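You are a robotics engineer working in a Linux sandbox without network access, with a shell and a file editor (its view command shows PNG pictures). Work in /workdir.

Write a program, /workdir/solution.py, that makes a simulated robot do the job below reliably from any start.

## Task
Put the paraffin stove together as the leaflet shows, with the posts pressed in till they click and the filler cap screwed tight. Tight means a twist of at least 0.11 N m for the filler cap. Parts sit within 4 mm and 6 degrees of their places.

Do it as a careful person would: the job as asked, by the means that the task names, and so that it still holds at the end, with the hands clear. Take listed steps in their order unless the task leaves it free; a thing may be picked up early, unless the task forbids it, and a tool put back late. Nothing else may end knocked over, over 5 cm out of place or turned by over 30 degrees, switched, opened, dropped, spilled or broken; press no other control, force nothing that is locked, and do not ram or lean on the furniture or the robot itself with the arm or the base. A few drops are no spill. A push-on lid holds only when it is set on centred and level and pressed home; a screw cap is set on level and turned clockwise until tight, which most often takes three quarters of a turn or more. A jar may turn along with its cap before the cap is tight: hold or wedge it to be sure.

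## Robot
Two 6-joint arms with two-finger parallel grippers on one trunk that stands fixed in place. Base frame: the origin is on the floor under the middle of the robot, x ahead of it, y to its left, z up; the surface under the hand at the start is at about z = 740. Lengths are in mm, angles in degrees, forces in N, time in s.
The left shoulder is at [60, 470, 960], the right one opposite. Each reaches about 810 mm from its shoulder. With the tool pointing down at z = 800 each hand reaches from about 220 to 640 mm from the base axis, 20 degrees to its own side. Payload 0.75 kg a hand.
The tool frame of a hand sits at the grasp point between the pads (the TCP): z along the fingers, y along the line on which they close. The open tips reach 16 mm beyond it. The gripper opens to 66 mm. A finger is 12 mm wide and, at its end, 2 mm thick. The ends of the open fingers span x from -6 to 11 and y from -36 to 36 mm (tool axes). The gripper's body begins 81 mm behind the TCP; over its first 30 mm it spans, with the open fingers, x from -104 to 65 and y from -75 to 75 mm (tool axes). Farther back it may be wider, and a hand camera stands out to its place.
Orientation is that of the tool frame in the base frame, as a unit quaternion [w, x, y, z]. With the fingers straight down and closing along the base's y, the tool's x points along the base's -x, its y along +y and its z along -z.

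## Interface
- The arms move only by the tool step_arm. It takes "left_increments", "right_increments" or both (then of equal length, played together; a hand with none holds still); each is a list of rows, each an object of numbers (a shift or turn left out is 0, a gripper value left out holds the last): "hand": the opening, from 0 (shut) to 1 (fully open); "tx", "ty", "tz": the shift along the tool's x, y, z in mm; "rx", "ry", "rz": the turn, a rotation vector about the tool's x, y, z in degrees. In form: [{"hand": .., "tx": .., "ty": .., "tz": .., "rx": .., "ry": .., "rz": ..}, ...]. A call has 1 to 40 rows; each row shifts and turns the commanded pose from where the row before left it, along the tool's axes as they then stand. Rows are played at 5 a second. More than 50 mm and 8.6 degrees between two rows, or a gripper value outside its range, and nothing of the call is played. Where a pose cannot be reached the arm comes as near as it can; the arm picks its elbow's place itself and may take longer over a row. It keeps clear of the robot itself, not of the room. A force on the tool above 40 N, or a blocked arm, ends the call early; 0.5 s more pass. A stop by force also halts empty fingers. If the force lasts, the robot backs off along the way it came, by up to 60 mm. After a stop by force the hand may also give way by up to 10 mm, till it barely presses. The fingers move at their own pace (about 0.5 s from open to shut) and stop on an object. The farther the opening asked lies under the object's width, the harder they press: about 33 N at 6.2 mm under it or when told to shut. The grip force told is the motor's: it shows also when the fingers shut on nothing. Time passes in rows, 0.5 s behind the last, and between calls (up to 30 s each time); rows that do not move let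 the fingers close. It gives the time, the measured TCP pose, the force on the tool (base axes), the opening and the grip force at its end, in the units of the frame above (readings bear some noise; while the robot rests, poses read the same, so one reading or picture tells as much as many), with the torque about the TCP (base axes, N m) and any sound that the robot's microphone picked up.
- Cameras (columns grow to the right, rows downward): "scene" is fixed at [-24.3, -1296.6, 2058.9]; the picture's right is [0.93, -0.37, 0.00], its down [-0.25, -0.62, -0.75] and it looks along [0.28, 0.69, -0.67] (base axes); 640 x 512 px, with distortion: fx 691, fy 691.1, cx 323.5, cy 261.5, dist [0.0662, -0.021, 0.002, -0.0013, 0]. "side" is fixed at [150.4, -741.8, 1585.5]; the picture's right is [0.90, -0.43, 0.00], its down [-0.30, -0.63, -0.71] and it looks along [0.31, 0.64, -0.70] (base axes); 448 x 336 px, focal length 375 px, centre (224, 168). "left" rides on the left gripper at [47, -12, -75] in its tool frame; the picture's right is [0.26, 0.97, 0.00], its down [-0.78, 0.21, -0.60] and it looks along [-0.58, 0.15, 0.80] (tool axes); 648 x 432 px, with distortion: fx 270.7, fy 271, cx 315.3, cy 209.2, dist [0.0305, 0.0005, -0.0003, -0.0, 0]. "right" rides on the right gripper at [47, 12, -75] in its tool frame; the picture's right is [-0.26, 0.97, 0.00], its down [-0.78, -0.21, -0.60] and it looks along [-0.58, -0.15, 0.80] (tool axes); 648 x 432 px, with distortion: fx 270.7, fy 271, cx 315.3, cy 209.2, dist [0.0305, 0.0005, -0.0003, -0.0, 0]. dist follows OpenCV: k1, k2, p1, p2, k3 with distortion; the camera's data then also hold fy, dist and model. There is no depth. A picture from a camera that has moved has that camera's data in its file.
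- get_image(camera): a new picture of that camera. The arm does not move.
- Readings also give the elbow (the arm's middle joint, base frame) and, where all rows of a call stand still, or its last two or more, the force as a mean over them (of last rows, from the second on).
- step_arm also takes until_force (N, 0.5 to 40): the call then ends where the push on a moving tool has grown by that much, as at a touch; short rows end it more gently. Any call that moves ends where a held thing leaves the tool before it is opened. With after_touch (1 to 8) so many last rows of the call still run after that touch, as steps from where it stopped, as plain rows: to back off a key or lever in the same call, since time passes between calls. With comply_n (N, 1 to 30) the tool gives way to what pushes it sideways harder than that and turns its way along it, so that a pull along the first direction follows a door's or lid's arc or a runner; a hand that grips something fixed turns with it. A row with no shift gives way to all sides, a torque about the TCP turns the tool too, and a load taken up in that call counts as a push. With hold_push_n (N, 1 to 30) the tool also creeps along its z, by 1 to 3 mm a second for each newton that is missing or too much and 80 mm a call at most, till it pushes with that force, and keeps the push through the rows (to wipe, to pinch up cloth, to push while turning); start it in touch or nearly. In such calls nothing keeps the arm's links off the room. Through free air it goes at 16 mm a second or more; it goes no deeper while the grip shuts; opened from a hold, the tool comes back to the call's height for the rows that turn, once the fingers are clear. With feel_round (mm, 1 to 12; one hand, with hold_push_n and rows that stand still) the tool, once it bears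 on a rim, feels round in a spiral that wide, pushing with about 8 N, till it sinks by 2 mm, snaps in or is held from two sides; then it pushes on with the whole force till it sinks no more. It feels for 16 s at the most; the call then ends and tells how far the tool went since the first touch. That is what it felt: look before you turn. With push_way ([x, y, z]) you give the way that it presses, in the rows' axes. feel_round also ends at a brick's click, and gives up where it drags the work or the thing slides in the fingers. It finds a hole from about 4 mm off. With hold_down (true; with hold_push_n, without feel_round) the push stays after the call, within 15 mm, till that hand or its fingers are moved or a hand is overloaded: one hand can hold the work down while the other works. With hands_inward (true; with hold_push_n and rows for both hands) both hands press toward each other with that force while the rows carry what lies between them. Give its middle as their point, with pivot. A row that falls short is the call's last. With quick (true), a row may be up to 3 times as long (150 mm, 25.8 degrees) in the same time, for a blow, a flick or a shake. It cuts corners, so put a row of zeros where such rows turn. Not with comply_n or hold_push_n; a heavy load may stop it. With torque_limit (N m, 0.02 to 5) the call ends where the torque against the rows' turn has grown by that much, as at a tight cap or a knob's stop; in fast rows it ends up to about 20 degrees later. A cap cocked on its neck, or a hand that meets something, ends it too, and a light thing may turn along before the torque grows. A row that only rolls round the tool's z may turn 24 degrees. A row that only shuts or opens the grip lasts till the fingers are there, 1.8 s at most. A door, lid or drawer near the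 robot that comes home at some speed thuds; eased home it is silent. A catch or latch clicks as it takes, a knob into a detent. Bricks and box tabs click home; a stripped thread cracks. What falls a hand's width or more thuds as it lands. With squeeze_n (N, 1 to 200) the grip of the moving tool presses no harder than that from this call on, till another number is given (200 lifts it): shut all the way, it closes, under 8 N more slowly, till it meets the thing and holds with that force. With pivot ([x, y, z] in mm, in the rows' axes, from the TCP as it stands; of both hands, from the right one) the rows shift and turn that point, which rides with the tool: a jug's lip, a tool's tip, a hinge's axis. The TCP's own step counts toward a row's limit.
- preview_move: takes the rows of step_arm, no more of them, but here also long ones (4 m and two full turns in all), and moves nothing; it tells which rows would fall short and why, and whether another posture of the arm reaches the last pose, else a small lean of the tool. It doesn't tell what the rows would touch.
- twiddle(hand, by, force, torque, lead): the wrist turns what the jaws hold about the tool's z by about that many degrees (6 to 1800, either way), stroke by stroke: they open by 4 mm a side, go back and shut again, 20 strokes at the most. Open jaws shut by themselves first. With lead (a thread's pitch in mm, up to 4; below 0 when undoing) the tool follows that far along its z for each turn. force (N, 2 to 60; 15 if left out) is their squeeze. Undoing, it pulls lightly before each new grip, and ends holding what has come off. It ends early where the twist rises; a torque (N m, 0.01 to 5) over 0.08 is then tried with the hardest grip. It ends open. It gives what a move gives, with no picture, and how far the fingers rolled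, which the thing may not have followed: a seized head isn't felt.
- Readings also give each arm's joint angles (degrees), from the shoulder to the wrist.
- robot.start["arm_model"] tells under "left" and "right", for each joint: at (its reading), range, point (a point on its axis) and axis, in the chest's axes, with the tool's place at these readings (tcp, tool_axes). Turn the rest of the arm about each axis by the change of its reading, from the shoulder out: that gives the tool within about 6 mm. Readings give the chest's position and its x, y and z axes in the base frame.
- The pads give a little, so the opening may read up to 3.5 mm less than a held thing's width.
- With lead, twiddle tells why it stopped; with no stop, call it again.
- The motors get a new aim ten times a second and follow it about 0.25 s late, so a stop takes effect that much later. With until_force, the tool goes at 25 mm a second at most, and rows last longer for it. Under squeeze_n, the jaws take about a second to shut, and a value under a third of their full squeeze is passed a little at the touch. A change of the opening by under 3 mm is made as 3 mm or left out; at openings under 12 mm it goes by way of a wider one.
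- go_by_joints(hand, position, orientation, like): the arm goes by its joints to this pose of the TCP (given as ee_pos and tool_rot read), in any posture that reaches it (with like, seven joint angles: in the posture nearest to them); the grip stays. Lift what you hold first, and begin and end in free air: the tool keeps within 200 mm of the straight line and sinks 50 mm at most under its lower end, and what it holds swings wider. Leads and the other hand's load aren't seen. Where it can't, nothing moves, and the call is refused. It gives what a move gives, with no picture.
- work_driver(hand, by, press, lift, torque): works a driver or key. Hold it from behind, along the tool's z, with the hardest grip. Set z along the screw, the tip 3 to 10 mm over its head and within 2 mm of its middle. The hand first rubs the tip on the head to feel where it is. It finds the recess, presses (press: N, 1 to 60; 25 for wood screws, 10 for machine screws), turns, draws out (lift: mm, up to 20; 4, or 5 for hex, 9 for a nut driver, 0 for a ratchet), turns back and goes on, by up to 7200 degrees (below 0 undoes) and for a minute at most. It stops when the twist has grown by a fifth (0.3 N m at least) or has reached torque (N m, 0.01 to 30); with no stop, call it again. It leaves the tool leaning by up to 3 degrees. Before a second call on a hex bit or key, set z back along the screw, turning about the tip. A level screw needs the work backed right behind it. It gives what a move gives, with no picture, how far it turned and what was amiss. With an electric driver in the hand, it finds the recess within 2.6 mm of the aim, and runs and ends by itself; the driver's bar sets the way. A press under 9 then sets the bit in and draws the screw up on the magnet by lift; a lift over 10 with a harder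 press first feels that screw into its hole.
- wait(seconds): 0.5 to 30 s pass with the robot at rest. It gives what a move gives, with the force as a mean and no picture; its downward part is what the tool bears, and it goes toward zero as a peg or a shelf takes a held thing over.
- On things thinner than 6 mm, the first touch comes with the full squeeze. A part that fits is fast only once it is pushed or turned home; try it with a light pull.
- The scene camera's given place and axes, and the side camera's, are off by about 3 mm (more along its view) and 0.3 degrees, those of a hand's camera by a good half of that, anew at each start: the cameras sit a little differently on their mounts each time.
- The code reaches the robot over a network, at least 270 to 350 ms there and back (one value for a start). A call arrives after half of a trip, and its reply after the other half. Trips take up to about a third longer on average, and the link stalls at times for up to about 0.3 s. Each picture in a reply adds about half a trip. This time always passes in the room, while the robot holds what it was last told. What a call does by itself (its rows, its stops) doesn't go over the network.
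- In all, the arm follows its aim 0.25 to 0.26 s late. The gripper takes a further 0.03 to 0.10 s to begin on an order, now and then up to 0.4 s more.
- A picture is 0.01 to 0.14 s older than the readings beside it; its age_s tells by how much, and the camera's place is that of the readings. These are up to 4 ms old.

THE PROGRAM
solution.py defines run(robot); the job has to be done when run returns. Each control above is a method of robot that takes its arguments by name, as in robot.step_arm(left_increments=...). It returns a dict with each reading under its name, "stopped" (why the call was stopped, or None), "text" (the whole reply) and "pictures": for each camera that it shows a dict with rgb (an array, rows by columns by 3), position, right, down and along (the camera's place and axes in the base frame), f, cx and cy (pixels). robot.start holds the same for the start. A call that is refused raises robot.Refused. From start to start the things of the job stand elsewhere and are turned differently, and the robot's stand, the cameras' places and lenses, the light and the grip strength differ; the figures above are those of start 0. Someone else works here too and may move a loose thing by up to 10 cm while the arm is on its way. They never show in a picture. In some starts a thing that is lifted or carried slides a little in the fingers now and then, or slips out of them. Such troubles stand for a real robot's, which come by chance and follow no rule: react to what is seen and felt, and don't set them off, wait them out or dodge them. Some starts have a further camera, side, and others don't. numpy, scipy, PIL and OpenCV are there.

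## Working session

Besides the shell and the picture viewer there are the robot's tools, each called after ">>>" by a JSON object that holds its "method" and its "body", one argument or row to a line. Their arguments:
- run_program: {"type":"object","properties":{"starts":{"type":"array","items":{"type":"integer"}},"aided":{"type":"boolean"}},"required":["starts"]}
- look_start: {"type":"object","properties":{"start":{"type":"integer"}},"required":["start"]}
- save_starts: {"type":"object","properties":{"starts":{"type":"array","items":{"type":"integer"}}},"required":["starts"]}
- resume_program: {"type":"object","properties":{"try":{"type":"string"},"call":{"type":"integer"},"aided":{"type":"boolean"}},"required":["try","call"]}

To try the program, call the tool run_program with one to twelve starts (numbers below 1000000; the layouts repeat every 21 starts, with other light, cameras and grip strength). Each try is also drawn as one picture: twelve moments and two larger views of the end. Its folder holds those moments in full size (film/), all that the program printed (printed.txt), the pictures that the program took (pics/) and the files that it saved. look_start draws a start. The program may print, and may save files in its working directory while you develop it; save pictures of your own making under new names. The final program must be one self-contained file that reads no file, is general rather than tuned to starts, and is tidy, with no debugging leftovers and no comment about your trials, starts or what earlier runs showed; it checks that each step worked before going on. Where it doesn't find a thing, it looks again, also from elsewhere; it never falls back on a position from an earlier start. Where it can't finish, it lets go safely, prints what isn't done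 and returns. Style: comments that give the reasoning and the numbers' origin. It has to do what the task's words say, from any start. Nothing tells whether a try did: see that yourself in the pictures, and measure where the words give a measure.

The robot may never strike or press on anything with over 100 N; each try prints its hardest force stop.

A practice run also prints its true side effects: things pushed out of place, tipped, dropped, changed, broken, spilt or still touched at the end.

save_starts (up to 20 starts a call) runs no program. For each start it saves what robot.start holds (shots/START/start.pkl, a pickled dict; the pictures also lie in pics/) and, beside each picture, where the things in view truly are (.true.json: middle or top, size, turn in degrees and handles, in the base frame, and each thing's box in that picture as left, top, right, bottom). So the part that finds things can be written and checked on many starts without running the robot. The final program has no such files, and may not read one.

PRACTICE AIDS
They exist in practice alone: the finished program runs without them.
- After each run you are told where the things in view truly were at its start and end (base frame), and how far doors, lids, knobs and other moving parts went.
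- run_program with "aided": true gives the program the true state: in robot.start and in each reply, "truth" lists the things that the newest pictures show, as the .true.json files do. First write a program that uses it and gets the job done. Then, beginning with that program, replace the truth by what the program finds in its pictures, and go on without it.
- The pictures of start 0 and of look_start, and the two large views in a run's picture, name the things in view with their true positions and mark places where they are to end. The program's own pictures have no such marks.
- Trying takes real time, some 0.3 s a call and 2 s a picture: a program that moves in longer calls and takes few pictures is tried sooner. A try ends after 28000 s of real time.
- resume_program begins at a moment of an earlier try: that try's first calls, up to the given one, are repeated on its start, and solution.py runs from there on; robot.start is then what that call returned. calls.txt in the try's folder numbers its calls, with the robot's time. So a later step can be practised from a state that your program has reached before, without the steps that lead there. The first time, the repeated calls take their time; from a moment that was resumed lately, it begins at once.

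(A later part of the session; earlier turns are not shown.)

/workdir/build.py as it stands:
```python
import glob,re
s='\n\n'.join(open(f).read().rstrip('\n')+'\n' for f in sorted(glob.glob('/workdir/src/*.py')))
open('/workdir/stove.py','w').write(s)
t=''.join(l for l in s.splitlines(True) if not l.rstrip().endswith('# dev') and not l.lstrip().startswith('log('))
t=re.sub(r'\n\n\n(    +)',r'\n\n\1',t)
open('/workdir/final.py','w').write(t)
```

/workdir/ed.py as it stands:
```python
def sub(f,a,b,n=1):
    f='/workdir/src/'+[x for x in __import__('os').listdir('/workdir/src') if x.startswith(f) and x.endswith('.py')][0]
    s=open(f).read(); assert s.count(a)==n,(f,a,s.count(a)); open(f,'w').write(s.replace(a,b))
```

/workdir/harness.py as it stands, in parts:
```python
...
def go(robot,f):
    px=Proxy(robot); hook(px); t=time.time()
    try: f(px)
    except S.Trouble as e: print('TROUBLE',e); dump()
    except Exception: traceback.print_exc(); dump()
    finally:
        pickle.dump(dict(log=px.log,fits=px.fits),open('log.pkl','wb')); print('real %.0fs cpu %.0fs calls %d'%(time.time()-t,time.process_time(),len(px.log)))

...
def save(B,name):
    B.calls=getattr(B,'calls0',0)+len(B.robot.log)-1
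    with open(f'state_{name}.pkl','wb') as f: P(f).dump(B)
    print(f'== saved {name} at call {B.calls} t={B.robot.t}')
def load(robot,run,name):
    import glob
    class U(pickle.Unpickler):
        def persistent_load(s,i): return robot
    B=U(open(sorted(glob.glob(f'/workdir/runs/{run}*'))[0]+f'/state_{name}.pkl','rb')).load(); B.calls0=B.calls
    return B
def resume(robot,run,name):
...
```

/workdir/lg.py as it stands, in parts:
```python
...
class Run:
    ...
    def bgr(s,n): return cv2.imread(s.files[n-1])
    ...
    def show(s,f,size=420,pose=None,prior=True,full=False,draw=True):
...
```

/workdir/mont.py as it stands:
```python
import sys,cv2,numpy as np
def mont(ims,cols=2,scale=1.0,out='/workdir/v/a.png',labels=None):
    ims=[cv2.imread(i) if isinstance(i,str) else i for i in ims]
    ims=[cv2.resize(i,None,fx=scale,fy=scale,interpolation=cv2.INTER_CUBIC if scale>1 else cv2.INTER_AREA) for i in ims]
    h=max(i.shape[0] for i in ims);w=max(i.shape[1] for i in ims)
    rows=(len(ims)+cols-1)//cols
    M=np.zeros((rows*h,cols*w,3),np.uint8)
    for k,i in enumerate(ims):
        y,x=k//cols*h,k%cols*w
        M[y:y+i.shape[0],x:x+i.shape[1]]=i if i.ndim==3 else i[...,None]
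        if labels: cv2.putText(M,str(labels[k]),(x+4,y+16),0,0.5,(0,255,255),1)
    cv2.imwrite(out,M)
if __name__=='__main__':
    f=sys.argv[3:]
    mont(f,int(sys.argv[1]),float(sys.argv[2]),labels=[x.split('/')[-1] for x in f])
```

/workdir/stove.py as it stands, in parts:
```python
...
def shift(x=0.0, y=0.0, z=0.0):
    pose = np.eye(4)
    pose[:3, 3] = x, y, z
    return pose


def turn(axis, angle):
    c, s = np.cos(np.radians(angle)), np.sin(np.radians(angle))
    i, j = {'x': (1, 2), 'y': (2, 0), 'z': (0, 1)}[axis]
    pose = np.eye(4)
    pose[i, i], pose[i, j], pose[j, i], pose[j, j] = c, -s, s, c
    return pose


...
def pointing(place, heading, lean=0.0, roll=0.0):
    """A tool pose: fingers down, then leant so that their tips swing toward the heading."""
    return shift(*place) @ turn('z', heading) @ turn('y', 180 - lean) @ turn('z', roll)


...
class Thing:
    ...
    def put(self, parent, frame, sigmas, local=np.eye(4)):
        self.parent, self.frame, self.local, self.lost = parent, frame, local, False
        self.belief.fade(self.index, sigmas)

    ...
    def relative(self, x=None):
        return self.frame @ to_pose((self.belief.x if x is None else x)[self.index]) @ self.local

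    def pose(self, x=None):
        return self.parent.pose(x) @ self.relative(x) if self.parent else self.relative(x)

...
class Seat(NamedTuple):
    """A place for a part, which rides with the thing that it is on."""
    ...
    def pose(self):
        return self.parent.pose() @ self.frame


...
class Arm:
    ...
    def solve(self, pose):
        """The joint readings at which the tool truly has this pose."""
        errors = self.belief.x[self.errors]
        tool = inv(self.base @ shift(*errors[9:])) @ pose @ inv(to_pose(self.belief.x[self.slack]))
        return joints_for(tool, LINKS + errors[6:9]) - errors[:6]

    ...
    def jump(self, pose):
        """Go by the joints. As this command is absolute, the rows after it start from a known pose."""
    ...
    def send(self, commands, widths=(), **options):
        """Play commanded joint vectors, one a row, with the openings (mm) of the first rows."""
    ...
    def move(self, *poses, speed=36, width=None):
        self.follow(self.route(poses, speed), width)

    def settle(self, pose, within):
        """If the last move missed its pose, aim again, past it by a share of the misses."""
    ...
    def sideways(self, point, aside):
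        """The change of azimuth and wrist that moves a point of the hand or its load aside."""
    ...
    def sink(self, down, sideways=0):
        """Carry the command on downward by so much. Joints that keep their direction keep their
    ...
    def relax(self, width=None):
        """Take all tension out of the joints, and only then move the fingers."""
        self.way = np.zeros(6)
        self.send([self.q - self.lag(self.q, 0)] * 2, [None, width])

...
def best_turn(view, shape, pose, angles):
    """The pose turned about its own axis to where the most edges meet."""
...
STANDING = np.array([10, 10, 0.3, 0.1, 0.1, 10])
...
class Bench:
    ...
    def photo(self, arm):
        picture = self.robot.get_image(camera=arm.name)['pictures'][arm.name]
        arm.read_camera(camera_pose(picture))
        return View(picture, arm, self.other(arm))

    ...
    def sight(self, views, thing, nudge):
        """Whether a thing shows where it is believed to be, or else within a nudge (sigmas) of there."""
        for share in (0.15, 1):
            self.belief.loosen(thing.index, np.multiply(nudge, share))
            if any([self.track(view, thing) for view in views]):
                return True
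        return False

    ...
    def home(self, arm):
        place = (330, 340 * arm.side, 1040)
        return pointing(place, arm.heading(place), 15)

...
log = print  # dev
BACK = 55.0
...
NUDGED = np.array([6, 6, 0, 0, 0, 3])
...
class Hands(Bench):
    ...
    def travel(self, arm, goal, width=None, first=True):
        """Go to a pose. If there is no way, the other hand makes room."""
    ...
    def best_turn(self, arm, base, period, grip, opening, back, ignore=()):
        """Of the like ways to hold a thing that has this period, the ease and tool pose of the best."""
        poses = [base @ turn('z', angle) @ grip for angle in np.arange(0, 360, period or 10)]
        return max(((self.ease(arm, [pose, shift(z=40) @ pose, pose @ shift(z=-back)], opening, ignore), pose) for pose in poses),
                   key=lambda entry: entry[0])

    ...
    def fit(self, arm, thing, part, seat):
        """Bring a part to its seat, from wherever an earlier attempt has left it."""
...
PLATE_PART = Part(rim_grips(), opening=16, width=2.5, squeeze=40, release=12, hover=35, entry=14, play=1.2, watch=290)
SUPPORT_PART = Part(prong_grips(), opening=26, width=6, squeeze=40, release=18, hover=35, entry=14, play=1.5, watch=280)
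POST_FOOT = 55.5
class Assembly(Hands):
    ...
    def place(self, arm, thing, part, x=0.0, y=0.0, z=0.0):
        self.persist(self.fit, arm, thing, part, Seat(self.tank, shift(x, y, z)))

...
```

>>> {"method": "resume_program", "body": {
  "try": "027_start0",
  "call": 427,
  "aided": true
}}

```text
start 0: the program ran to its end; ended at 1002 s after 67 calls; force stops 0; side effects: none; picture: runs/029_start0/film.png
truly, at the start (base frame, mm): stove tank middle [494.0, 38.0, 790.0], turned -94.0 degrees; wick middle [569.0, 321.0, 803.0], turned -96.0 degrees; wick middle [565.0, 287.0, 803.0], turned -96.0 degrees; wick middle [562.0, 253.0, 803.0], turned -96.0 degrees; wick middle [559.0, 219.0, 803.0], turned -96.0 degrees; wick middle [604.0, 317.0, 803.0], turned -96.0 degrees; wick middle [601.0, 283.0, 803.0], turned -96.0 degrees; wick middle [598.0, 249.0, 803.0], turned -96.0 degrees; wick middle [594.0, 216.0, 803.0], turned -96.0 degrees; narrow sleeve middle [385.0, -161.0, 780.0], turned -94.0 degrees; wide sleeve middle [548.0, -320.0, 780.0], turned -76.0 degrees; heat jacket middle [544.0, -176.0, 780.0], turned -90.0 degrees; flame spreader middle [292.0, -81.0, 752.0], turned -85.0 degrees; drip plate middle [366.0, 308.0, 748.0], turned -89.0 degrees; pot support middle [359.0, -334.0, 756.0], turned -92.0 degrees; post middle [622.0, 465.0, 814.0], turned -95.0 degrees
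truly, at the end (base frame, mm): stove tank middle [494.0, 39.0, 790.0], turned -94.0 degrees; wick middle [530.0, 51.0, 803.0], turned -81.0 degrees; wick middle [511.0, 73.0, 803.0], turned -87.0 degrees; wick middle [482.0, 75.0, 803.0], turned -47.0 degrees; wick middle [461.0, 55.0, 803.0], turned -170.0 degrees; wick middle [459.0, 27.0, 803.0], turned -80.0 degrees; wick middle [478.0, 5.0, 803.0], turned -76.0 degrees; wick middle [506.0, 3.0, 803.0], turned -58.0 degrees; wick middle [528.0, 22.0, 803.0], turned -92.0 degrees; narrow sleeve middle [495.0, 39.0, 872.0], turned 53.0 degrees; wide sleeve middle [495.0, 40.0, 872.0], turned 68.0 degrees; heat jacket middle [494.0, 38.0, 872.0], turned -99.0 degrees; flame spreader middle [496.0, 40.0, 916.0], turned 32.0 degrees; drip plate middle [366.0, 308.0, 748.0], turned -89.0 degrees; pot support middle [359.0, -334.0, 756.0], turned -92.0 degrees; post middle [440.0, -43.0, 864.0], turned -125.0 degrees
plan post left 2.7 38.0 [-2. 40. 85. -8. 19.  2.] [-38.  62.  34.   0.  48. -11.]
miss [ 1.12  0.7  -5.41]
grasp [5.36 0.24 4.22] opening 8.5 [0.63, 0.57]
making room for left
held post [-2.52  0.2   0.6   0.07  0.37 -0.11] [0.39, 0.0, 0.68, 0.58] [500.78  38.69  -3.9 ]
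  [19] !! step_arm None ['heard: snap']
  lower 0.3,0.1,1.0 0.7,-0.3,-0.6 -0.1,0.7,-5.6 -0.5,0.1,-12.9 0.5,-0.3,-14.2/4 2.3,-1.8,-15.1/9 z 2.9 tilt 0.5 [ 1.8 -1.1 10.3]
pressed [ 1.8 -1.1 10.3] [ 2.3  -1.76  2.87] ['snap']
check post [  0.32   0.18   0.7   -0.06   0.09 -30.67] [0.34, 0.0, 0.59, 0.53]
plan post left 16.4 26.0 [-6. 43. 74. -3. 39. -6.] [-40.  32.  83.   1.  41. -14.]
miss [ 0.    0.18 -2.  ]
grasp [1.15 0.02 1.6 ] opening 8.5 [0.62, 0.54]
held post [-0.88  0.05 -0.32  0.2   0.45 -0.11] [0.3, 0.31, 0.52, 0.61] [501.4   38.53  -3.71]
  lower -0.2,0.5,7.5 -0.3,0.5,5.1 -0.1,-0.5,1.5 -0.1,-0.5,-1.1 0.6,-0.4,-4.2 0.8,-0.2,-14.5 1.8,-1.2,-14.6/6 z 3.4 tilt 0.6 [0.1 0.  7.7]
   press [ 1.26 -0.48  3.41] 153.3 [0.1 0.  7.7] []
   press [ 1.25 -0.68  3.3 ] 153.3 [ 0.7  0.4 10.2] []
  [42] !! step_arm None ['heard: snap']
pressed [ 1.4 -0.1 11.1] [ 0.22 -0.53  2.22] ['snap']
check post [  0.04   0.34   0.75   0.04   0.07 -30.27] [0.29, 0.33, 0.46, 0.5]
plan post left 14.7 32.0 [  0.  42.  79.   3.  29. -15.] [-57.  55.  44.  17.  57. -45.]
miss [-0.74 -1.47  0.56]
grasp [ 0.72 -1.36 -1.04] opening 8.5 [0.68, 0.5]
held post [-1.24  0.1  -0.95 -0.02  0.29  0.  ] [0.24, 0.31, 0.6, 0.53] [501.58  38.55  -3.69]
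  [63] !! step_arm None ['heard: snap']
  lower -0.3,-0.3,6.7 -1.6,0.2,2.0 -0.4,0.7,1.3 0.4,-0.1,0.1 -0.1,-0.0,-4.1 0.6,-0.3,-13.4 1.6,-1.0,-14.7/6 z 3.3 tilt 0.4 [-0.1 -1.5  7.8]
pressed [-0.1 -1.5  7.8] [ 1.58 -1.04  3.3 ] ['snap']
check post [ -0.4   -0.27   1.3    0.07   0.05 -29.95] [0.23, 0.36, 0.51, 0.5]
== saved posts at call 494 t=1001.1
real 172s cpu 10s calls 68
```

```bash
cd /workdir && python3 - <<'E'
from ed import sub
sub('d',"""        \"\"\"If the last move missed its pose, aim once more, past it by half of the miss.\"\"\"
        miss = self.pose()[:3, 3] - pose[:3, 3]
        log('miss', miss)
        if norm(miss) > within:
            self.move(shift(*-miss / 2) @ pose)
""","""        \"\"\"If the last move missed its pose, aim again, past it by a share of the misses.\"\"\"
        aim = pose
        for _ in range(3):
            miss = self.pose()[:3, 3] - pose[:3, 3]
            log('miss', miss, self.q - self.solve(aim), self.drag[:, 1:3].ravel())
            if norm(miss) < within:
                return
            aim = shift(*-miss / 2) @ aim
            self.move(aim)
""")
E
cat >> src/h_steps.py <<'E'

    def put_on_plate(self):
        self.place(self.left, self.plate, PLATE_PART, z=POST_FOOT + 122)

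    def put_on_support(self):
        self.place(self.right, self.support, SUPPORT_PART, z=POST_FOOT + 125)
E
python3 build.py; cat > solution.py <<'E'
import sys; sys.path.insert(0,'/workdir')
from harness import *
from stove import *
def f(robot):
    B=resume(robot,'029_start0','posts')
    B.fit(B.left,B.plate,PLATE_PART,Seat(B.tank,shift(z=POST_FOOT+122))); save(B,'plate')
    B.fit(B.right,B.support,SUPPORT_PART,Seat(B.tank,shift(z=POST_FOOT+125))); save(B,'support')
def run(robot): go(robot,f)
E
```

```text
(no output)
```

>>> {"method": "resume_program", "body": {
  "try": "029_start0",
  "call": 494,
  "aided": true
}}

```text
start 0: the program ran to its end; ended at 1030 s after 9 calls; force stops 0; side effects: none; picture: runs/030_start0/film.png
truly, at the start (base frame, mm): stove tank middle [494.0, 38.0, 790.0], turned -94.0 degrees; wick middle [569.0, 321.0, 803.0], turned -96.0 degrees; wick middle [565.0, 287.0, 803.0], turned -96.0 degrees; wick middle [562.0, 253.0, 803.0], turned -96.0 degrees; wick middle [559.0, 219.0, 803.0], turned -96.0 degrees; wick middle [604.0, 317.0, 803.0], turned -96.0 degrees; wick middle [601.0, 283.0, 803.0], turned -96.0 degrees; wick middle [598.0, 249.0, 803.0], turned -96.0 degrees; wick middle [594.0, 216.0, 803.0], turned -96.0 degrees; narrow sleeve middle [385.0, -161.0, 780.0], turned -94.0 degrees; wide sleeve middle [548.0, -320.0, 780.0], turned -76.0 degrees; heat jacket middle [544.0, -176.0, 780.0], turned -90.0 degrees; flame spreader middle [292.0, -81.0, 752.0], turned -85.0 degrees; drip plate middle [366.0, 308.0, 748.0], turned -89.0 degrees; pot support middle [359.0, -334.0, 756.0], turned -92.0 degrees; post middle [622.0, 465.0, 814.0], turned -95.0 degrees
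truly, at the end (base frame, mm): stove tank middle [494.0, 39.0, 790.0], turned -94.0 degrees; narrow sleeve middle [495.0, 39.0, 872.0], turned 53.0 degrees; wide sleeve middle [495.0, 40.0, 872.0], turned 68.0 degrees; heat jacket middle [494.0, 38.0, 872.0], turned -99.0 degrees; flame spreader middle [496.0, 40.0, 916.0], turned 32.0 degrees; drip plate middle [347.0, 296.0, 748.0], turned -81.0 degrees; pot support middle [359.0, -334.0, 756.0], turned -92.0 degrees; post middle [440.0, -43.0, 864.0], turned -125.0 degrees; post middle [592.0, 32.0, 864.0], turned -125.0 degrees; post middle [451.0, 126.0, 864.0], turned -124.0 degrees; filler cap middle [400.0, 45.0, 805.0], turned -2.0 degrees; wick block middle [575.0, 266.0, 760.0], turned -90.0 degrees; post block middle [618.0, 433.0, 760.0], turned -95.0 degrees
plan drip plate left 1.2 18.0 [-49.  46.  90.  13.  58. -51.] [-41.  30.  79.  -7.  55.  95.]
making room for right
miss [-0.78  0.61  0.26] [ 0.11 -0.06  0.02 -0.4   0.2   0.35] [ 0.25 -0.72 -0.11 -0.07]
grasp [ 0.88  0.37 -0.28] opening 4.8 [0.32]
making room for left
  [9] !! step_arm stopped in row 7 (left hand): the held thing left the tool; the commanded pose is now the measured one ['stopped in row 7 (left hand): the held thing left the tool; the commanded pose is now the measured one']
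TROUBLE stopped in row 7 (left hand): the held thing left the tool; the commanded pose is now the measured one
== saved end at call 503 t=1029.8
real 25s cpu 2s calls 10
```

```bash
cd /workdir && python3 - <<'E'
from lg import *
R=Run('030')
for i,(n,kw,r) in enumerate(R.log): print(i,n,list(kw)[:1],r.get('t'),r.get('left_opening'),r.get('left_grasp_force'),r.get('left_ft_force'),r.get('left_wrist_torque'),r.get('heard'),r.get('left_ee_pos'))
import glob
fs=sorted(glob.glob(R.d+'/film/*')); print(fs)
mont([R.bgr(1),R.show(R.fits[0],size=432)],2)
E
```

```text
0 start [] 1002.1 20.4 0.0 [3.3, -4.5, 2.2] [0.05, 0.04, 0.04] None [446.5, -32.1, 957.9]
1 step_arm ['left_increments'] 1008.5 20.4 0.1 [1.0, -0.8, -0.6] [0.04, 0.03, -0.01] None [317.0, 339.0, 1040.4]
2 step_arm ['right_increments'] 1011.2 20.4 0.1 [1.6, -1.1, 0.0] [0.02, 0.0, 0.01] None [317.1, 339.0, 1040.5]
3 step_arm ['left_increments'] 1015.6 15.5 0.0 [1.7, -1.7, 0.2] [0.03, 0.03, 0.01] None [331.9, 186.9, 815.4]
4 get_image ['camera'] None None None None None None None
5 step_arm ['left_increments'] 1018.6 15.5 0.1 [0.4, -0.4, -0.5] [-0.09, 0.01, -0.02] None [334.4, 204.4, 763.9]
6 step_arm ['left_increments'] 1019.8 4.8 33.2 [0.2, 0.0, 0.8] [-0.28, 0.04, 0.05] None [334.4, 204.3, 764.0]
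7 step_arm ['left_increments'] 1022.5 4.8 33.0 [-0.7, -1.1, -3.9] [-0.4, 0.03, -0.01] None [333.0, 203.6, 812.3]
8 step_arm ['right_increments'] 1027.1 4.8 33.6 [0.6, -1.3, -3.5] [-0.33, 0.04, -0.01] None [333.0, 203.5, 812.5]
9 step_arm ['left_increments'] 1029.8 0.0 22.3 [0.0, 0.1, -1.7] [-0.05, -0.09, 0.0] None [332.5, 202.2, 888.1]
['/workdir/runs/030_start0/film/00_863s.png', '/workdir/runs/030_start0/film/01_863s.png', '/workdir/runs/030_start0/film/02_908s.png', '/workdir/runs/030_start0/film/03_908s.png', '/workdir/runs/030_start0/film/04_908s.png', '/workdir/runs/030_start0/film/05_957s.png', '/workdir/runs/030_start0/film/06_957s.png', '/workdir/runs/030_start0/film/07_1008s.png', '/workdir/runs/030_start0/film/08_1008s.png', '/workdir/runs/030_start0/film/09_1008s.png', '/workdir/runs/030_start0/film/10_1030s.png', '/workdir/runs/030_start0/film/11_1030s.png']
```

View /workdir/runs/030_start0/film.png

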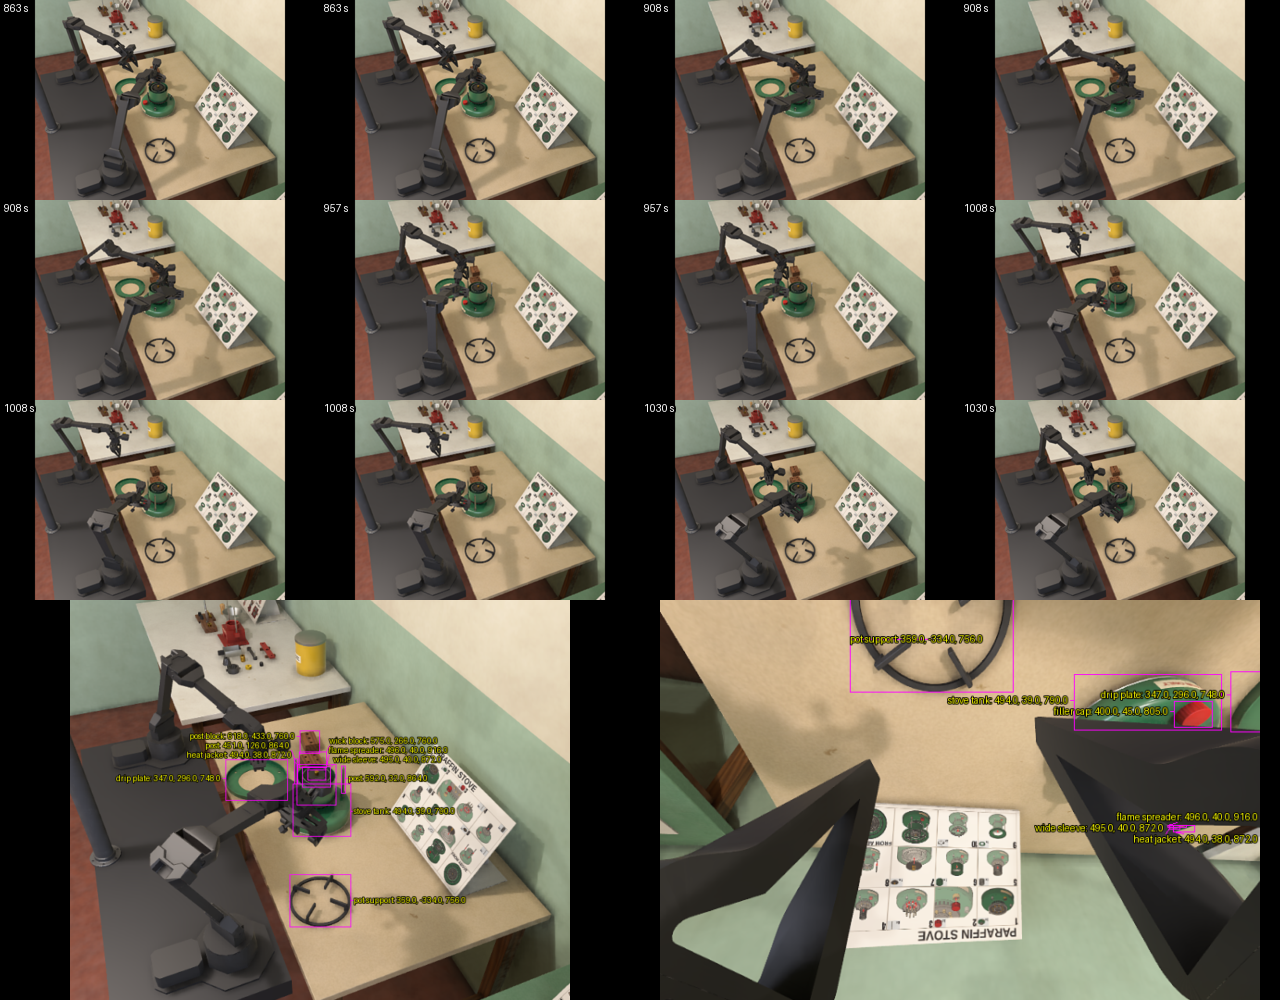

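View /workdir/v/a.png

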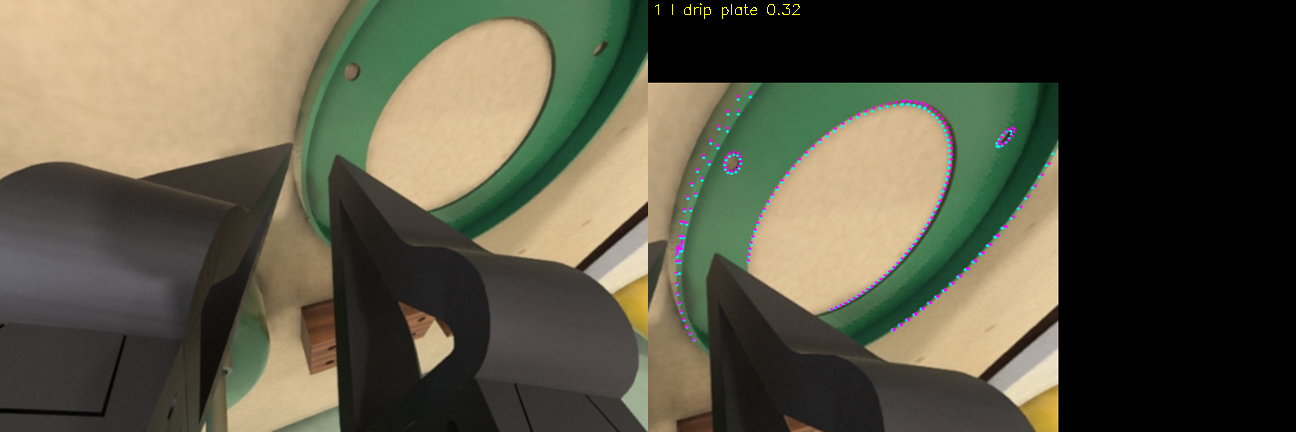

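```bash
cd /workdir && python3 - <<'E'
import json,glob
for t in json.load(open(glob.glob('shots/0/*scene*.true.json')[0] if glob.glob('shots/0/*scene*.true.json') else glob.glob('shots/*/**/*scene*.true.json',recursive=True)[0])):
    if any(k in str(t) for k in('plate','support')): print(t)
E
```

```text
(no output)
```

```bash
cd /workdir && ls shots | head -3; ls shots/0 shots/0/* | head -20; grep -h -A22 '"drip plate"' $(find shots -name '*scene*.true.json' | head -1) | tr -d ' \n' | cut -c1-400; echo; cat > solution.py <<'E'
import sys; sys.path.insert(0,'/workdir')
from harness import *
from stove import *
def f(robot):
    B=resume(robot,'029_start0','posts'); L,R=B.left,B.right; th=B.plate
    B.travel(R,B.home(R))
    def rim(lean,r,z): return pointing((-r,0,z),0,lean,90)@shift(z=-16)
    for name,grip,opening in (('rim18',rim(18,111.5,4),14),('rim30',rim(30,110,4),16),('rim42',rim(42,109,5),20),('rim5',rim(5,113.5,4),14),('ann',pointing((-92.5,0,6.5),0,-10,90)@shift(z=-16),60)):
        e,take=max((B.best_turn(L,th.pose(),0,grip@turn('z',r),opening,BACK,[th,R]) for r in (0,180)),key=lambda x:x[0]); g=inv(th.pose())@take
        B.travel(L,take@shift(z=-BACK),width=opening); th.put(B.table,th.relative(),STANDING*(.5,.5,1,1,1,.3)); B.sight([B.photo(L)],th,NUDGED*2); pose=th.pose()@g
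        L.move(shift(z=12)@pose,speed=20); L.settle(shift(z=12)@pose,1.5); L.sink(4); f0=L.force[2]
        for k in range(10):
            if L.force[2]-f0>3.5: break
            d=(pose-L.pose())[:3,3]; L.sink(3,L.sideways(L.pose()[:3,3],0.6*d[:2]))
        print(name,round(e,1),'contact',(inv(th.pose())@L.pose()-g)[:3,3],L.force)
        L.grip(0,squeeze_n=200); print('  closed',L.opening,(inv(th.pose())@L.pose()-g)[:3,3],L.torque,L.force); p0=L.pose()
        try:
            L.move(shift(z=30)@L.pose(),speed=10); B.photo(L)
            for sq in (200,28,24,20,17,14):
                L.send([L.command]*5,[0],squeeze_n=sq); print('    ',sq,robot.log[-1][2]['left_grasp_force'],L.opening,norm(L.torque[:2]).round(2),L.force[2])
                if norm(L.torque[:2])<0.15: break
            L.move(p0,speed=10)
        except Trouble as t: print(t); L.jump(L.pose())
        L.relax(opening); L.move(L.pose()@shift(z=-BACK))
def run(robot): go(robot,f)
E
```

```text
0
1
10
shots/0/start.pkl

shots/0:
pics
start.pkl

shots/0/pics:
000_left.json
000_left.png
000_left.true.json
000_right.json
000_right.png
000_right.true.json
000_scene.json
000_scene.png
000_scene.true.json
000_side.json
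000_side.png
000_side.true.json
{"time_s":0.0,"things":[{"name":"stovetank","centre":[519.0,25.0,790.0],"size":[240.0,240.0,101.0],"yaw":-88.0,"tilt":0,"foot_top_z":[740.0,841.0],"box":[230,203,349,305]},{"name":"wick","centre":[591.0,290.0,803.0],"size":[8.0,8.0,114.0],"yaw":-76.0,"tilt":0,"foot_top_z":[746.0,860.0],"box":[296,136,301,167]},{"name":"wick","centre":[599.0,257.0,803.0],"size":[8.0,8.0,114.0],"yaw":-76.0,"tilt":0,
```

>>> {"method": "resume_program", "body": {
  "try": "029_start0",
  "call": 494,
  "aided": true
}}

```text
start 0: the program ran to its end; ended at 1170 s after 95 calls; force stops 0; side effects: none; picture: runs/031_start0/film.png
truly, at the start (base frame, mm): stove tank middle [494.0, 38.0, 790.0], turned -94.0 degrees; wick middle [569.0, 321.0, 803.0], turned -96.0 degrees; wick middle [565.0, 287.0, 803.0], turned -96.0 degrees; wick middle [562.0, 253.0, 803.0], turned -96.0 degrees; wick middle [559.0, 219.0, 803.0], turned -96.0 degrees; wick middle [604.0, 317.0, 803.0], turned -96.0 degrees; wick middle [601.0, 283.0, 803.0], turned -96.0 degrees; wick middle [598.0, 249.0, 803.0], turned -96.0 degrees; wick middle [594.0, 216.0, 803.0], turned -96.0 degrees; narrow sleeve middle [385.0, -161.0, 780.0], turned -94.0 degrees; wide sleeve middle [548.0, -320.0, 780.0], turned -76.0 degrees; heat jacket middle [544.0, -176.0, 780.0], turned -90.0 degrees; flame spreader middle [292.0, -81.0, 752.0], turned -85.0 degrees; drip plate middle [366.0, 308.0, 748.0], turned -89.0 degrees; pot support middle [359.0, -334.0, 756.0], turned -92.0 degrees; post middle [622.0, 465.0, 814.0], turned -95.0 degrees
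truly, at the end (base frame, mm): stove tank middle [501.0, 37.0, 790.0], turned -95.0 degrees; narrow sleeve middle [501.0, 37.0, 872.0], turned 51.0 degrees; wide sleeve middle [501.0, 38.0, 872.0], turned 66.0 degrees; heat jacket middle [502.0, 36.0, 872.0], turned -98.0 degrees; flame spreader middle [502.0, 38.0, 916.0], turned 31.0 degrees; drip plate middle [372.0, 302.0, 748.0], turned -93.0 degrees; pot support middle [359.0, -334.0, 756.0], turned -92.0 degrees; post middle [444.0, -43.0, 864.0], turned -126.0 degrees; post middle [598.0, 28.0, 864.0], turned -126.0 degrees; post middle [460.0, 126.0, 864.0], turned -126.0 degrees; filler cap middle [406.0, 45.0, 805.0], turned -4.0 degrees; wick block middle [575.0, 266.0, 760.0], turned -90.0 degrees; post block middle [618.0, 433.0, 760.0], turned -95.0 degrees
0.01] [-7.   5.7 10.5]
     200 32.8 4.2 0.3 -3.6
     28 32.8 4.2 0.33 -3.7
     24 21.4 4.6 0.34 -3.9
     20 21.0 4.6 0.36 -3.1
     17 18.6 6.7 0.39 -3.6
     14 13.4 6.9 0.24 -2.9
miss [-1.51  0.69 -1.44] [-0.08  0.16  0.12 -0.1   0.05  0.14] [ 0.19 -0.68 -0.2  -0.09]
miss [ 0.98 -1.29  3.42] [-0.08 -0.35 -0.01  0.03  0.14  0.05] [ 0.14 -0.68 -0.17 -0.09]
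miss [-1.11  1.53 -1.2 ] [-0.03 -0.23  0.52 -0.02 -0.27 -0.  ] [ 0.1  -0.6  -0.19 -0.05]
rim30 -4.5 contact [ 0.04 -0.6  -0.11] [-2.8  2.3  6.9]
  closed 6.2 [ 0.31 -1.54 -0.7 ] [-0.31  0.14  0.04] [-2.5  0.4  8.8]
     200 33.2 2.7 0.27 -4.2
     28 32.7 2.7 0.28 -3.0
     24 20.7 6.6 0.44 -3.9
     20 21.0 6.6 0.43 -4.2
     17 17.1 7.8 0.41 -3.6
     14 16.7 9.0 0.34 -3.0
miss [ 1.52 -0.43  1.65] [ 0.09 -0.1  -0.21  0.14  0.15  0.14] [ 0.11 -0.66 -0.2  -0.04]
miss [-0.68  0.09 -1.56] [-0.01  0.14 -0.09  0.02 -0.01  0.24] [ 0.13 -0.67 -0.19 -0.04]
miss [0.24 0.18 1.41] [ 0.04 -0.2   0.03  0.08  0.04 -0.05] [ 0.1  -0.67 -0.17 -0.04]
rim42 -6.8 contact [ 0.38 -0.73  2.06] [-5.3  5.2  7. ]
  closed 8.8 [ 0.69 -0.84  2.08] [-0.36 -0.01 -0.04] [-4.4  3.4 11. ]
  [58] !! step_arm stopped in row 4 (left hand): the held thing left the tool; the commanded pose is now the measured one ['stopped in row 4 (left hand): the held thing left the tool; the commanded pose is now the measured one']
stopped in row 4 (left hand): the held thing left the tool; the commanded pose is now the measured one
miss [-1.14  0.92 -1.38] [-0.11  0.24  0.04  0.19  0.12 -0.38] [ 0.15 -0.53 -0.15 -0.06]
miss [ 0.77 -0.51  0.58] [-0.06  0.05 -0.05  0.24  0.04 -0.39] [ 0.15 -0.54 -0.15 -0.06]
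rim5 1.6 contact [-0.1   0.73 -3.85] [-1.5  1.6  5.4]
  closed 2.9 [-0.03 -0.39 -3.31] [-0.09  0.33  0.06] [-2.4  4.1 13.1]
     200 32.6 2.9 0.39 -3.9
     28 32.8 2.9 0.35 -3.5
     24 20.8 4.3 0.29 -3.0
     20 21.3 4.3 0.28 -3.7
     17 16.5 4.3 0.29 -3.6
     14 13.7 4.5 0.19 -2.5
miss [-0.11  0.8  -0.64] [ 0.11  0.07  0.05  0.05 -0.09  0.12] [ 0.21 -0.5  -0.15 -0.08]
ann -1.0 contact [ 0.46 -0.81 -2.59] [-6.6  0.8 10.9]
  closed 49.4 [ 1.42 -0.51 -3.11] [-0.04 -0.03 -0.1 ] [-6.1 -0.7  9.5]
  [92] !! step_arm stopped in row 4 (left hand): the held thing left the tool; the commanded pose is now the measured one ['stopped in row 4 (left hand): the held thing left the tool; the commanded pose is now the measured one']
stopped in row 4 (left hand): the held thing left the tool; the commanded pose is now the measured one
real 214s cpu 5s calls 96
```

```bash
cd /workdir && grep -v ^miss runs/031_start0/printed.txt | cut -c1-200; python3 - <<'E'
from lg import *
R=Run('031'); mont([R.bgr(n) for n in range(2,len(R.pc)+1,2)],3,0.7)
E
```

```text
making room for left
rim18 -1.8 contact [ 0.56 -1.02 -2.91] [-5.1  0.9  9.4]
  closed 4.5 [ 0.55 -1.87 -3.03] [-0.59 -0.43  0.01] [-7.   5.7 10.5]
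     200 32.8 4.2 0.3 -3.6
     28 32.8 4.2 0.33 -3.7
     24 21.4 4.6 0.34 -3.9
     20 21.0 4.6 0.36 -3.1
     17 18.6 6.7 0.39 -3.6
     14 13.4 6.9 0.24 -2.9
rim30 -4.5 contact [ 0.04 -0.6  -0.11] [-2.8  2.3  6.9]
  closed 6.2 [ 0.31 -1.54 -0.7 ] [-0.31  0.14  0.04] [-2.5  0.4  8.8]
     200 33.2 2.7 0.27 -4.2
     28 32.7 2.7 0.28 -3.0
     24 20.7 6.6 0.44 -3.9
     20 21.0 6.6 0.43 -4.2
     17 17.1 7.8 0.41 -3.6
     14 16.7 9.0 0.34 -3.0
rim42 -6.8 contact [ 0.38 -0.73  2.06] [-5.3  5.2  7. ]
  closed 8.8 [ 0.69 -0.84  2.08] [-0.36 -0.01 -0.04] [-4.4  3.4 11. ]
  [58] !! step_arm stopped in row 4 (left hand): the held thing left the tool; the commanded pose is now the measured one ['stopped in row 4 (left hand): the held thing left the tool; the commanded po
stopped in row 4 (left hand): the held thing left the tool; the commanded pose is now the measured one
rim5 1.6 contact [-0.1   0.73 -3.85] [-1.5  1.6  5.4]
  closed 2.9 [-0.03 -0.39 -3.31] [-0.09  0.33  0.06] [-2.4  4.1 13.1]
     200 32.6 2.9 0.39 -3.9
     28 32.8 2.9 0.35 -3.5
     24 20.8 4.3 0.29 -3.0
     20 21.3 4.3 0.28 -3.7
     17 16.5 4.3 0.29 -3.6
     14 13.7 4.5 0.19 -2.5
ann -1.0 contact [ 0.46 -0.81 -2.59] [-6.6  0.8 10.9]
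  closed 49.4 [ 1.42 -0.51 -3.11] [-0.04 -0.03 -0.1 ] [-6.1 -0.7  9.5]
  [92] !! step_arm stopped in row 4 (left hand): the held thing left the tool; the commanded pose is now the measured one ['stopped in row 4 (left hand): the held thing left the tool; the commanded po
stopped in row 4 (left hand): the held thing left the tool; the commanded pose is now the measured one
real 214s cpu 5s calls 96
```

View /workdir/v/a.png

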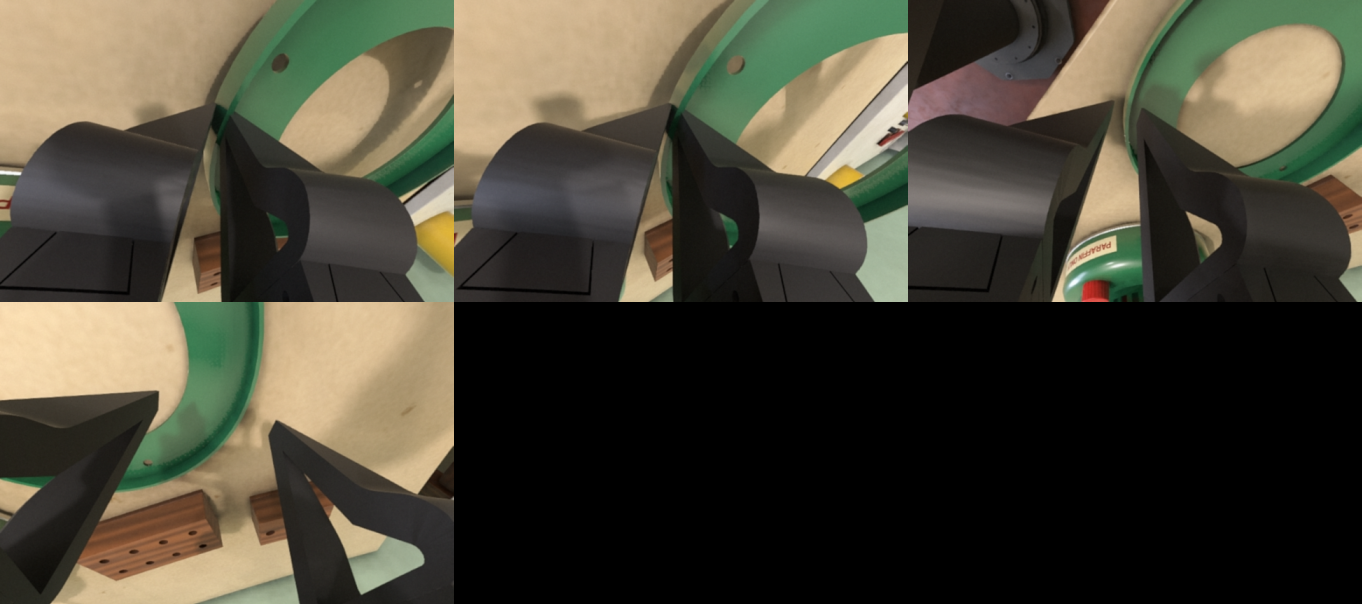

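```bash
cd /workdir; ls; wc -l src/*.py; cat build.py; cat harness.py; cat solution.py
```

```text
__pycache__
build.py
dev.py
ed.py
final.py
harness.py
kin.py
ld.py
lg.py
lib_true.py
mont.py
ov.py
pics
plot.py
runs
shots
solution.py
src
start0
stove.py
t1.py
t10.py
t11.py
t12.py
t13.py
t14.py
t15.py
t16.py
t17.py
t18.py
t19.py
t2.py
t20.py
t21.py
t22.py
t23.py
t24.py
t25.py
t26.py
t27.py
t28.py
t29.py
t3.py
t30.py
t31.py
t32.py
t33.py
t34.py
t35.py
t36.py
t37.py
t38.py
t4.py
t5.py
t6.py
t7.py
t8.py
t9.py
v
vis0.py
  163 src/a_geo.py
   56 src/b_parts.py
   76 src/c_belief.py
  281 src/d_arm.py
  271 src/e_vision.py
  165 src/f_bench.py
  355 src/g_hands.py
  137 src/h_steps.py
 1504 total
import glob,re
s='\n\n'.join(open(f).read().rstrip('\n')+'\n' for f in sorted(glob.glob('/workdir/src/*.py')))
open('/workdir/stove.py','w').write(s)
t=''.join(l for l in s.splitlines(True) if not l.rstrip().endswith('# dev') and not l.lstrip().startswith('log('))
t=re.sub(r'\n\n\n(    +)',r'\n\n\1',t)
open('/workdir/final.py','w').write(t)
# dev only: logs calls and fits
import pickle,time,os,traceback,numpy as np
import stove as S
np.set_printoptions(precision=2,suppress=True,linewidth=200)
class Proxy:
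    def __init__(s,robot):
        s._r=robot; s.start=robot.start; s.Refused=robot.Refused; s.log=[('start',{},s.strip(robot.start))]; s.npic=0; s.fits=[]; s.t=0; s.truth=robot.start.get('truth')
    def strip(s,r):
        r=dict(r)
        if r.get('pictures'): r['pictures']={k:{a:b for a,b in v.items() if a!='rgb'} for k,v in r['pictures'].items()}
        return r
    def __getattr__(s,n):
        f=getattr(s._r,n)
        def call(**kw):
            r=f(**kw); s.log.append((n,kw,s.strip(r))); s.t=r.get('t',s.t)
            if n=='get_image': s.npic+=1; s.truth=r.get('truth',s.truth)
            extra=[l for l in r['text'].split('\n') if l and not any(l.startswith(k) for k in ('t:','left_','right_','chest','left joints','right joints'))] if n!='get_image' else []
            if r.get('stopped') or extra: print(f'  [{len(s.log)-1}] !!',n,r['stopped'],extra)
            return r
        return call
def hook(px):
    m0=S.match; ph0=S.Bench.photo
    def photo(self,arm):
        LAST[:]=[self]; v=ph0(self,arm); v.n=px.npic; v.call=len(px.log)-1; return v
    S.Bench.photo=photo
    c0=S.Bench.compare
    def compare(self,view,thing,guess=None):
        sc,l=c0(self,view,thing,guess); C=S.inv(view.pose())
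        px.fits.append(dict(n=view.n,call=view.call,arm=view.arm.name,name=thing.name,shape=thing.shape,pose=C@thing.pose(),prior=l[1],change=l[2],info=l[3],score=sc,others=[(o.shape,C@o.pose()) for o in self.known([thing])],free=np.packbits(view.free>0),cam=view.pose(),guess=guess))
        return sc,l
    S.Bench.compare=compare
LAST=[]
def dump():
    if LAST: save(LAST[-1],'end')
def go(robot,f):
    px=Proxy(robot); hook(px); t=time.time()
    try: f(px)
    except S.Trouble as e: print('TROUBLE',e); dump()
    except Exception: traceback.print_exc(); dump()
    finally:
        pickle.dump(dict(log=px.log,fits=px.fits),open('log.pkl','wb')); print('real %.0fs cpu %.0fs calls %d'%(time.time()-t,time.process_time(),len(px.log)))

class P(pickle.Pickler):
    def persistent_id(s,o): return 'robot' if isinstance(o,Proxy) else None
def save(B,name):
    B.calls=getattr(B,'calls0',0)+len(B.robot.log)-1
    with open(f'state_{name}.pkl','wb') as f: P(f).dump(B)
    print(f'== saved {name} at call {B.calls} t={B.robot.t}')
def load(robot,run,name):
    import glob
    class U(pickle.Unpickler):
        def persistent_load(s,i): return robot
    B=U(open(sorted(glob.glob(f'/workdir/runs/{run}*'))[0]+f'/state_{name}.pkl','rb')).load(); B.calls0=B.calls
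    return B
def resume(robot,run,name):
    B=load(robot,run,name); L,R=B.left,B.right
    if not hasattr(B.tank,'lost'):
        for t in B.things+[B.table]: t.lost=t.parent is None and t is not B.table
        B.wicks.period=B.posts.period=180
        L.pair=R.pair=L,R
        for a in (L,R): a.read(robot.start); a.anchored=False; a.least_opening=0
    return B
import sys; sys.path.insert(0,'/workdir')
from harness import *
from stove import *
def f(robot):
    B=resume(robot,'029_start0','posts'); L,R=B.left,B.right; th=B.plate
    B.travel(R,B.home(R))
    def rim(lean,r,z): return pointing((-r,0,z),0,lean,90)@shift(z=-16)
    for name,grip,opening in (('rim18',rim(18,111.5,4),14),('rim30',rim(30,110,4),16),('rim42',rim(42,109,5),20),('rim5',rim(5,113.5,4),14),('ann',pointing((-92.5,0,6.5),0,-10,90)@shift(z=-16),60)):
        e,take=max((B.best_turn(L,th.pose(),0,grip@turn('z',r),opening,BACK,[th,R]) for r in (0,180)),key=lambda x:x[0]); g=inv(th.pose())@take
        B.travel(L,take@shift(z=-BACK),width=opening); th.put(B.table,th.relative(),STANDING*(.5,.5,1,1,1,.3)); B.sight([B.photo(L)],th,NUDGED*2); pose=th.pose()@g
        L.move(shift(z=12)@pose,speed=20); L.settle(shift(z=12)@pose,1.5); L.sink(4); f0=L.force[2]
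        for k in range(10):
            if L.force[2]-f0>3.5: break
            d=(pose-L.pose())[:3,3]; L.sink(3,L.sideways(L.pose()[:3,3],0.6*d[:2]))
        print(name,round(e,1),'contact',(inv(th.pose())@L.pose()-g)[:3,3],L.force)
        L.grip(0,squeeze_n=200); print('  closed',L.opening,(inv(th.pose())@L.pose()-g)[:3,3],L.torque,L.force); p0=L.pose()
        try:
            L.move(shift(z=30)@L.pose(),speed=10); B.photo(L)
            for sq in (200,28,24,20,17,14):
                L.send([L.command]*5,[0],squeeze_n=sq); print('    ',sq,robot.log[-1][2]['left_grasp_force'],L.opening,norm(L.torque[:2]).round(2),L.force[2])
                if norm(L.torque[:2])<0.15: break
            L.move(p0,speed=10)
        except Trouble as t: print(t); L.jump(L.pose())
        L.relax(opening); L.move(L.pose()@shift(z=-BACK))
def run(robot): go(robot,f)
```

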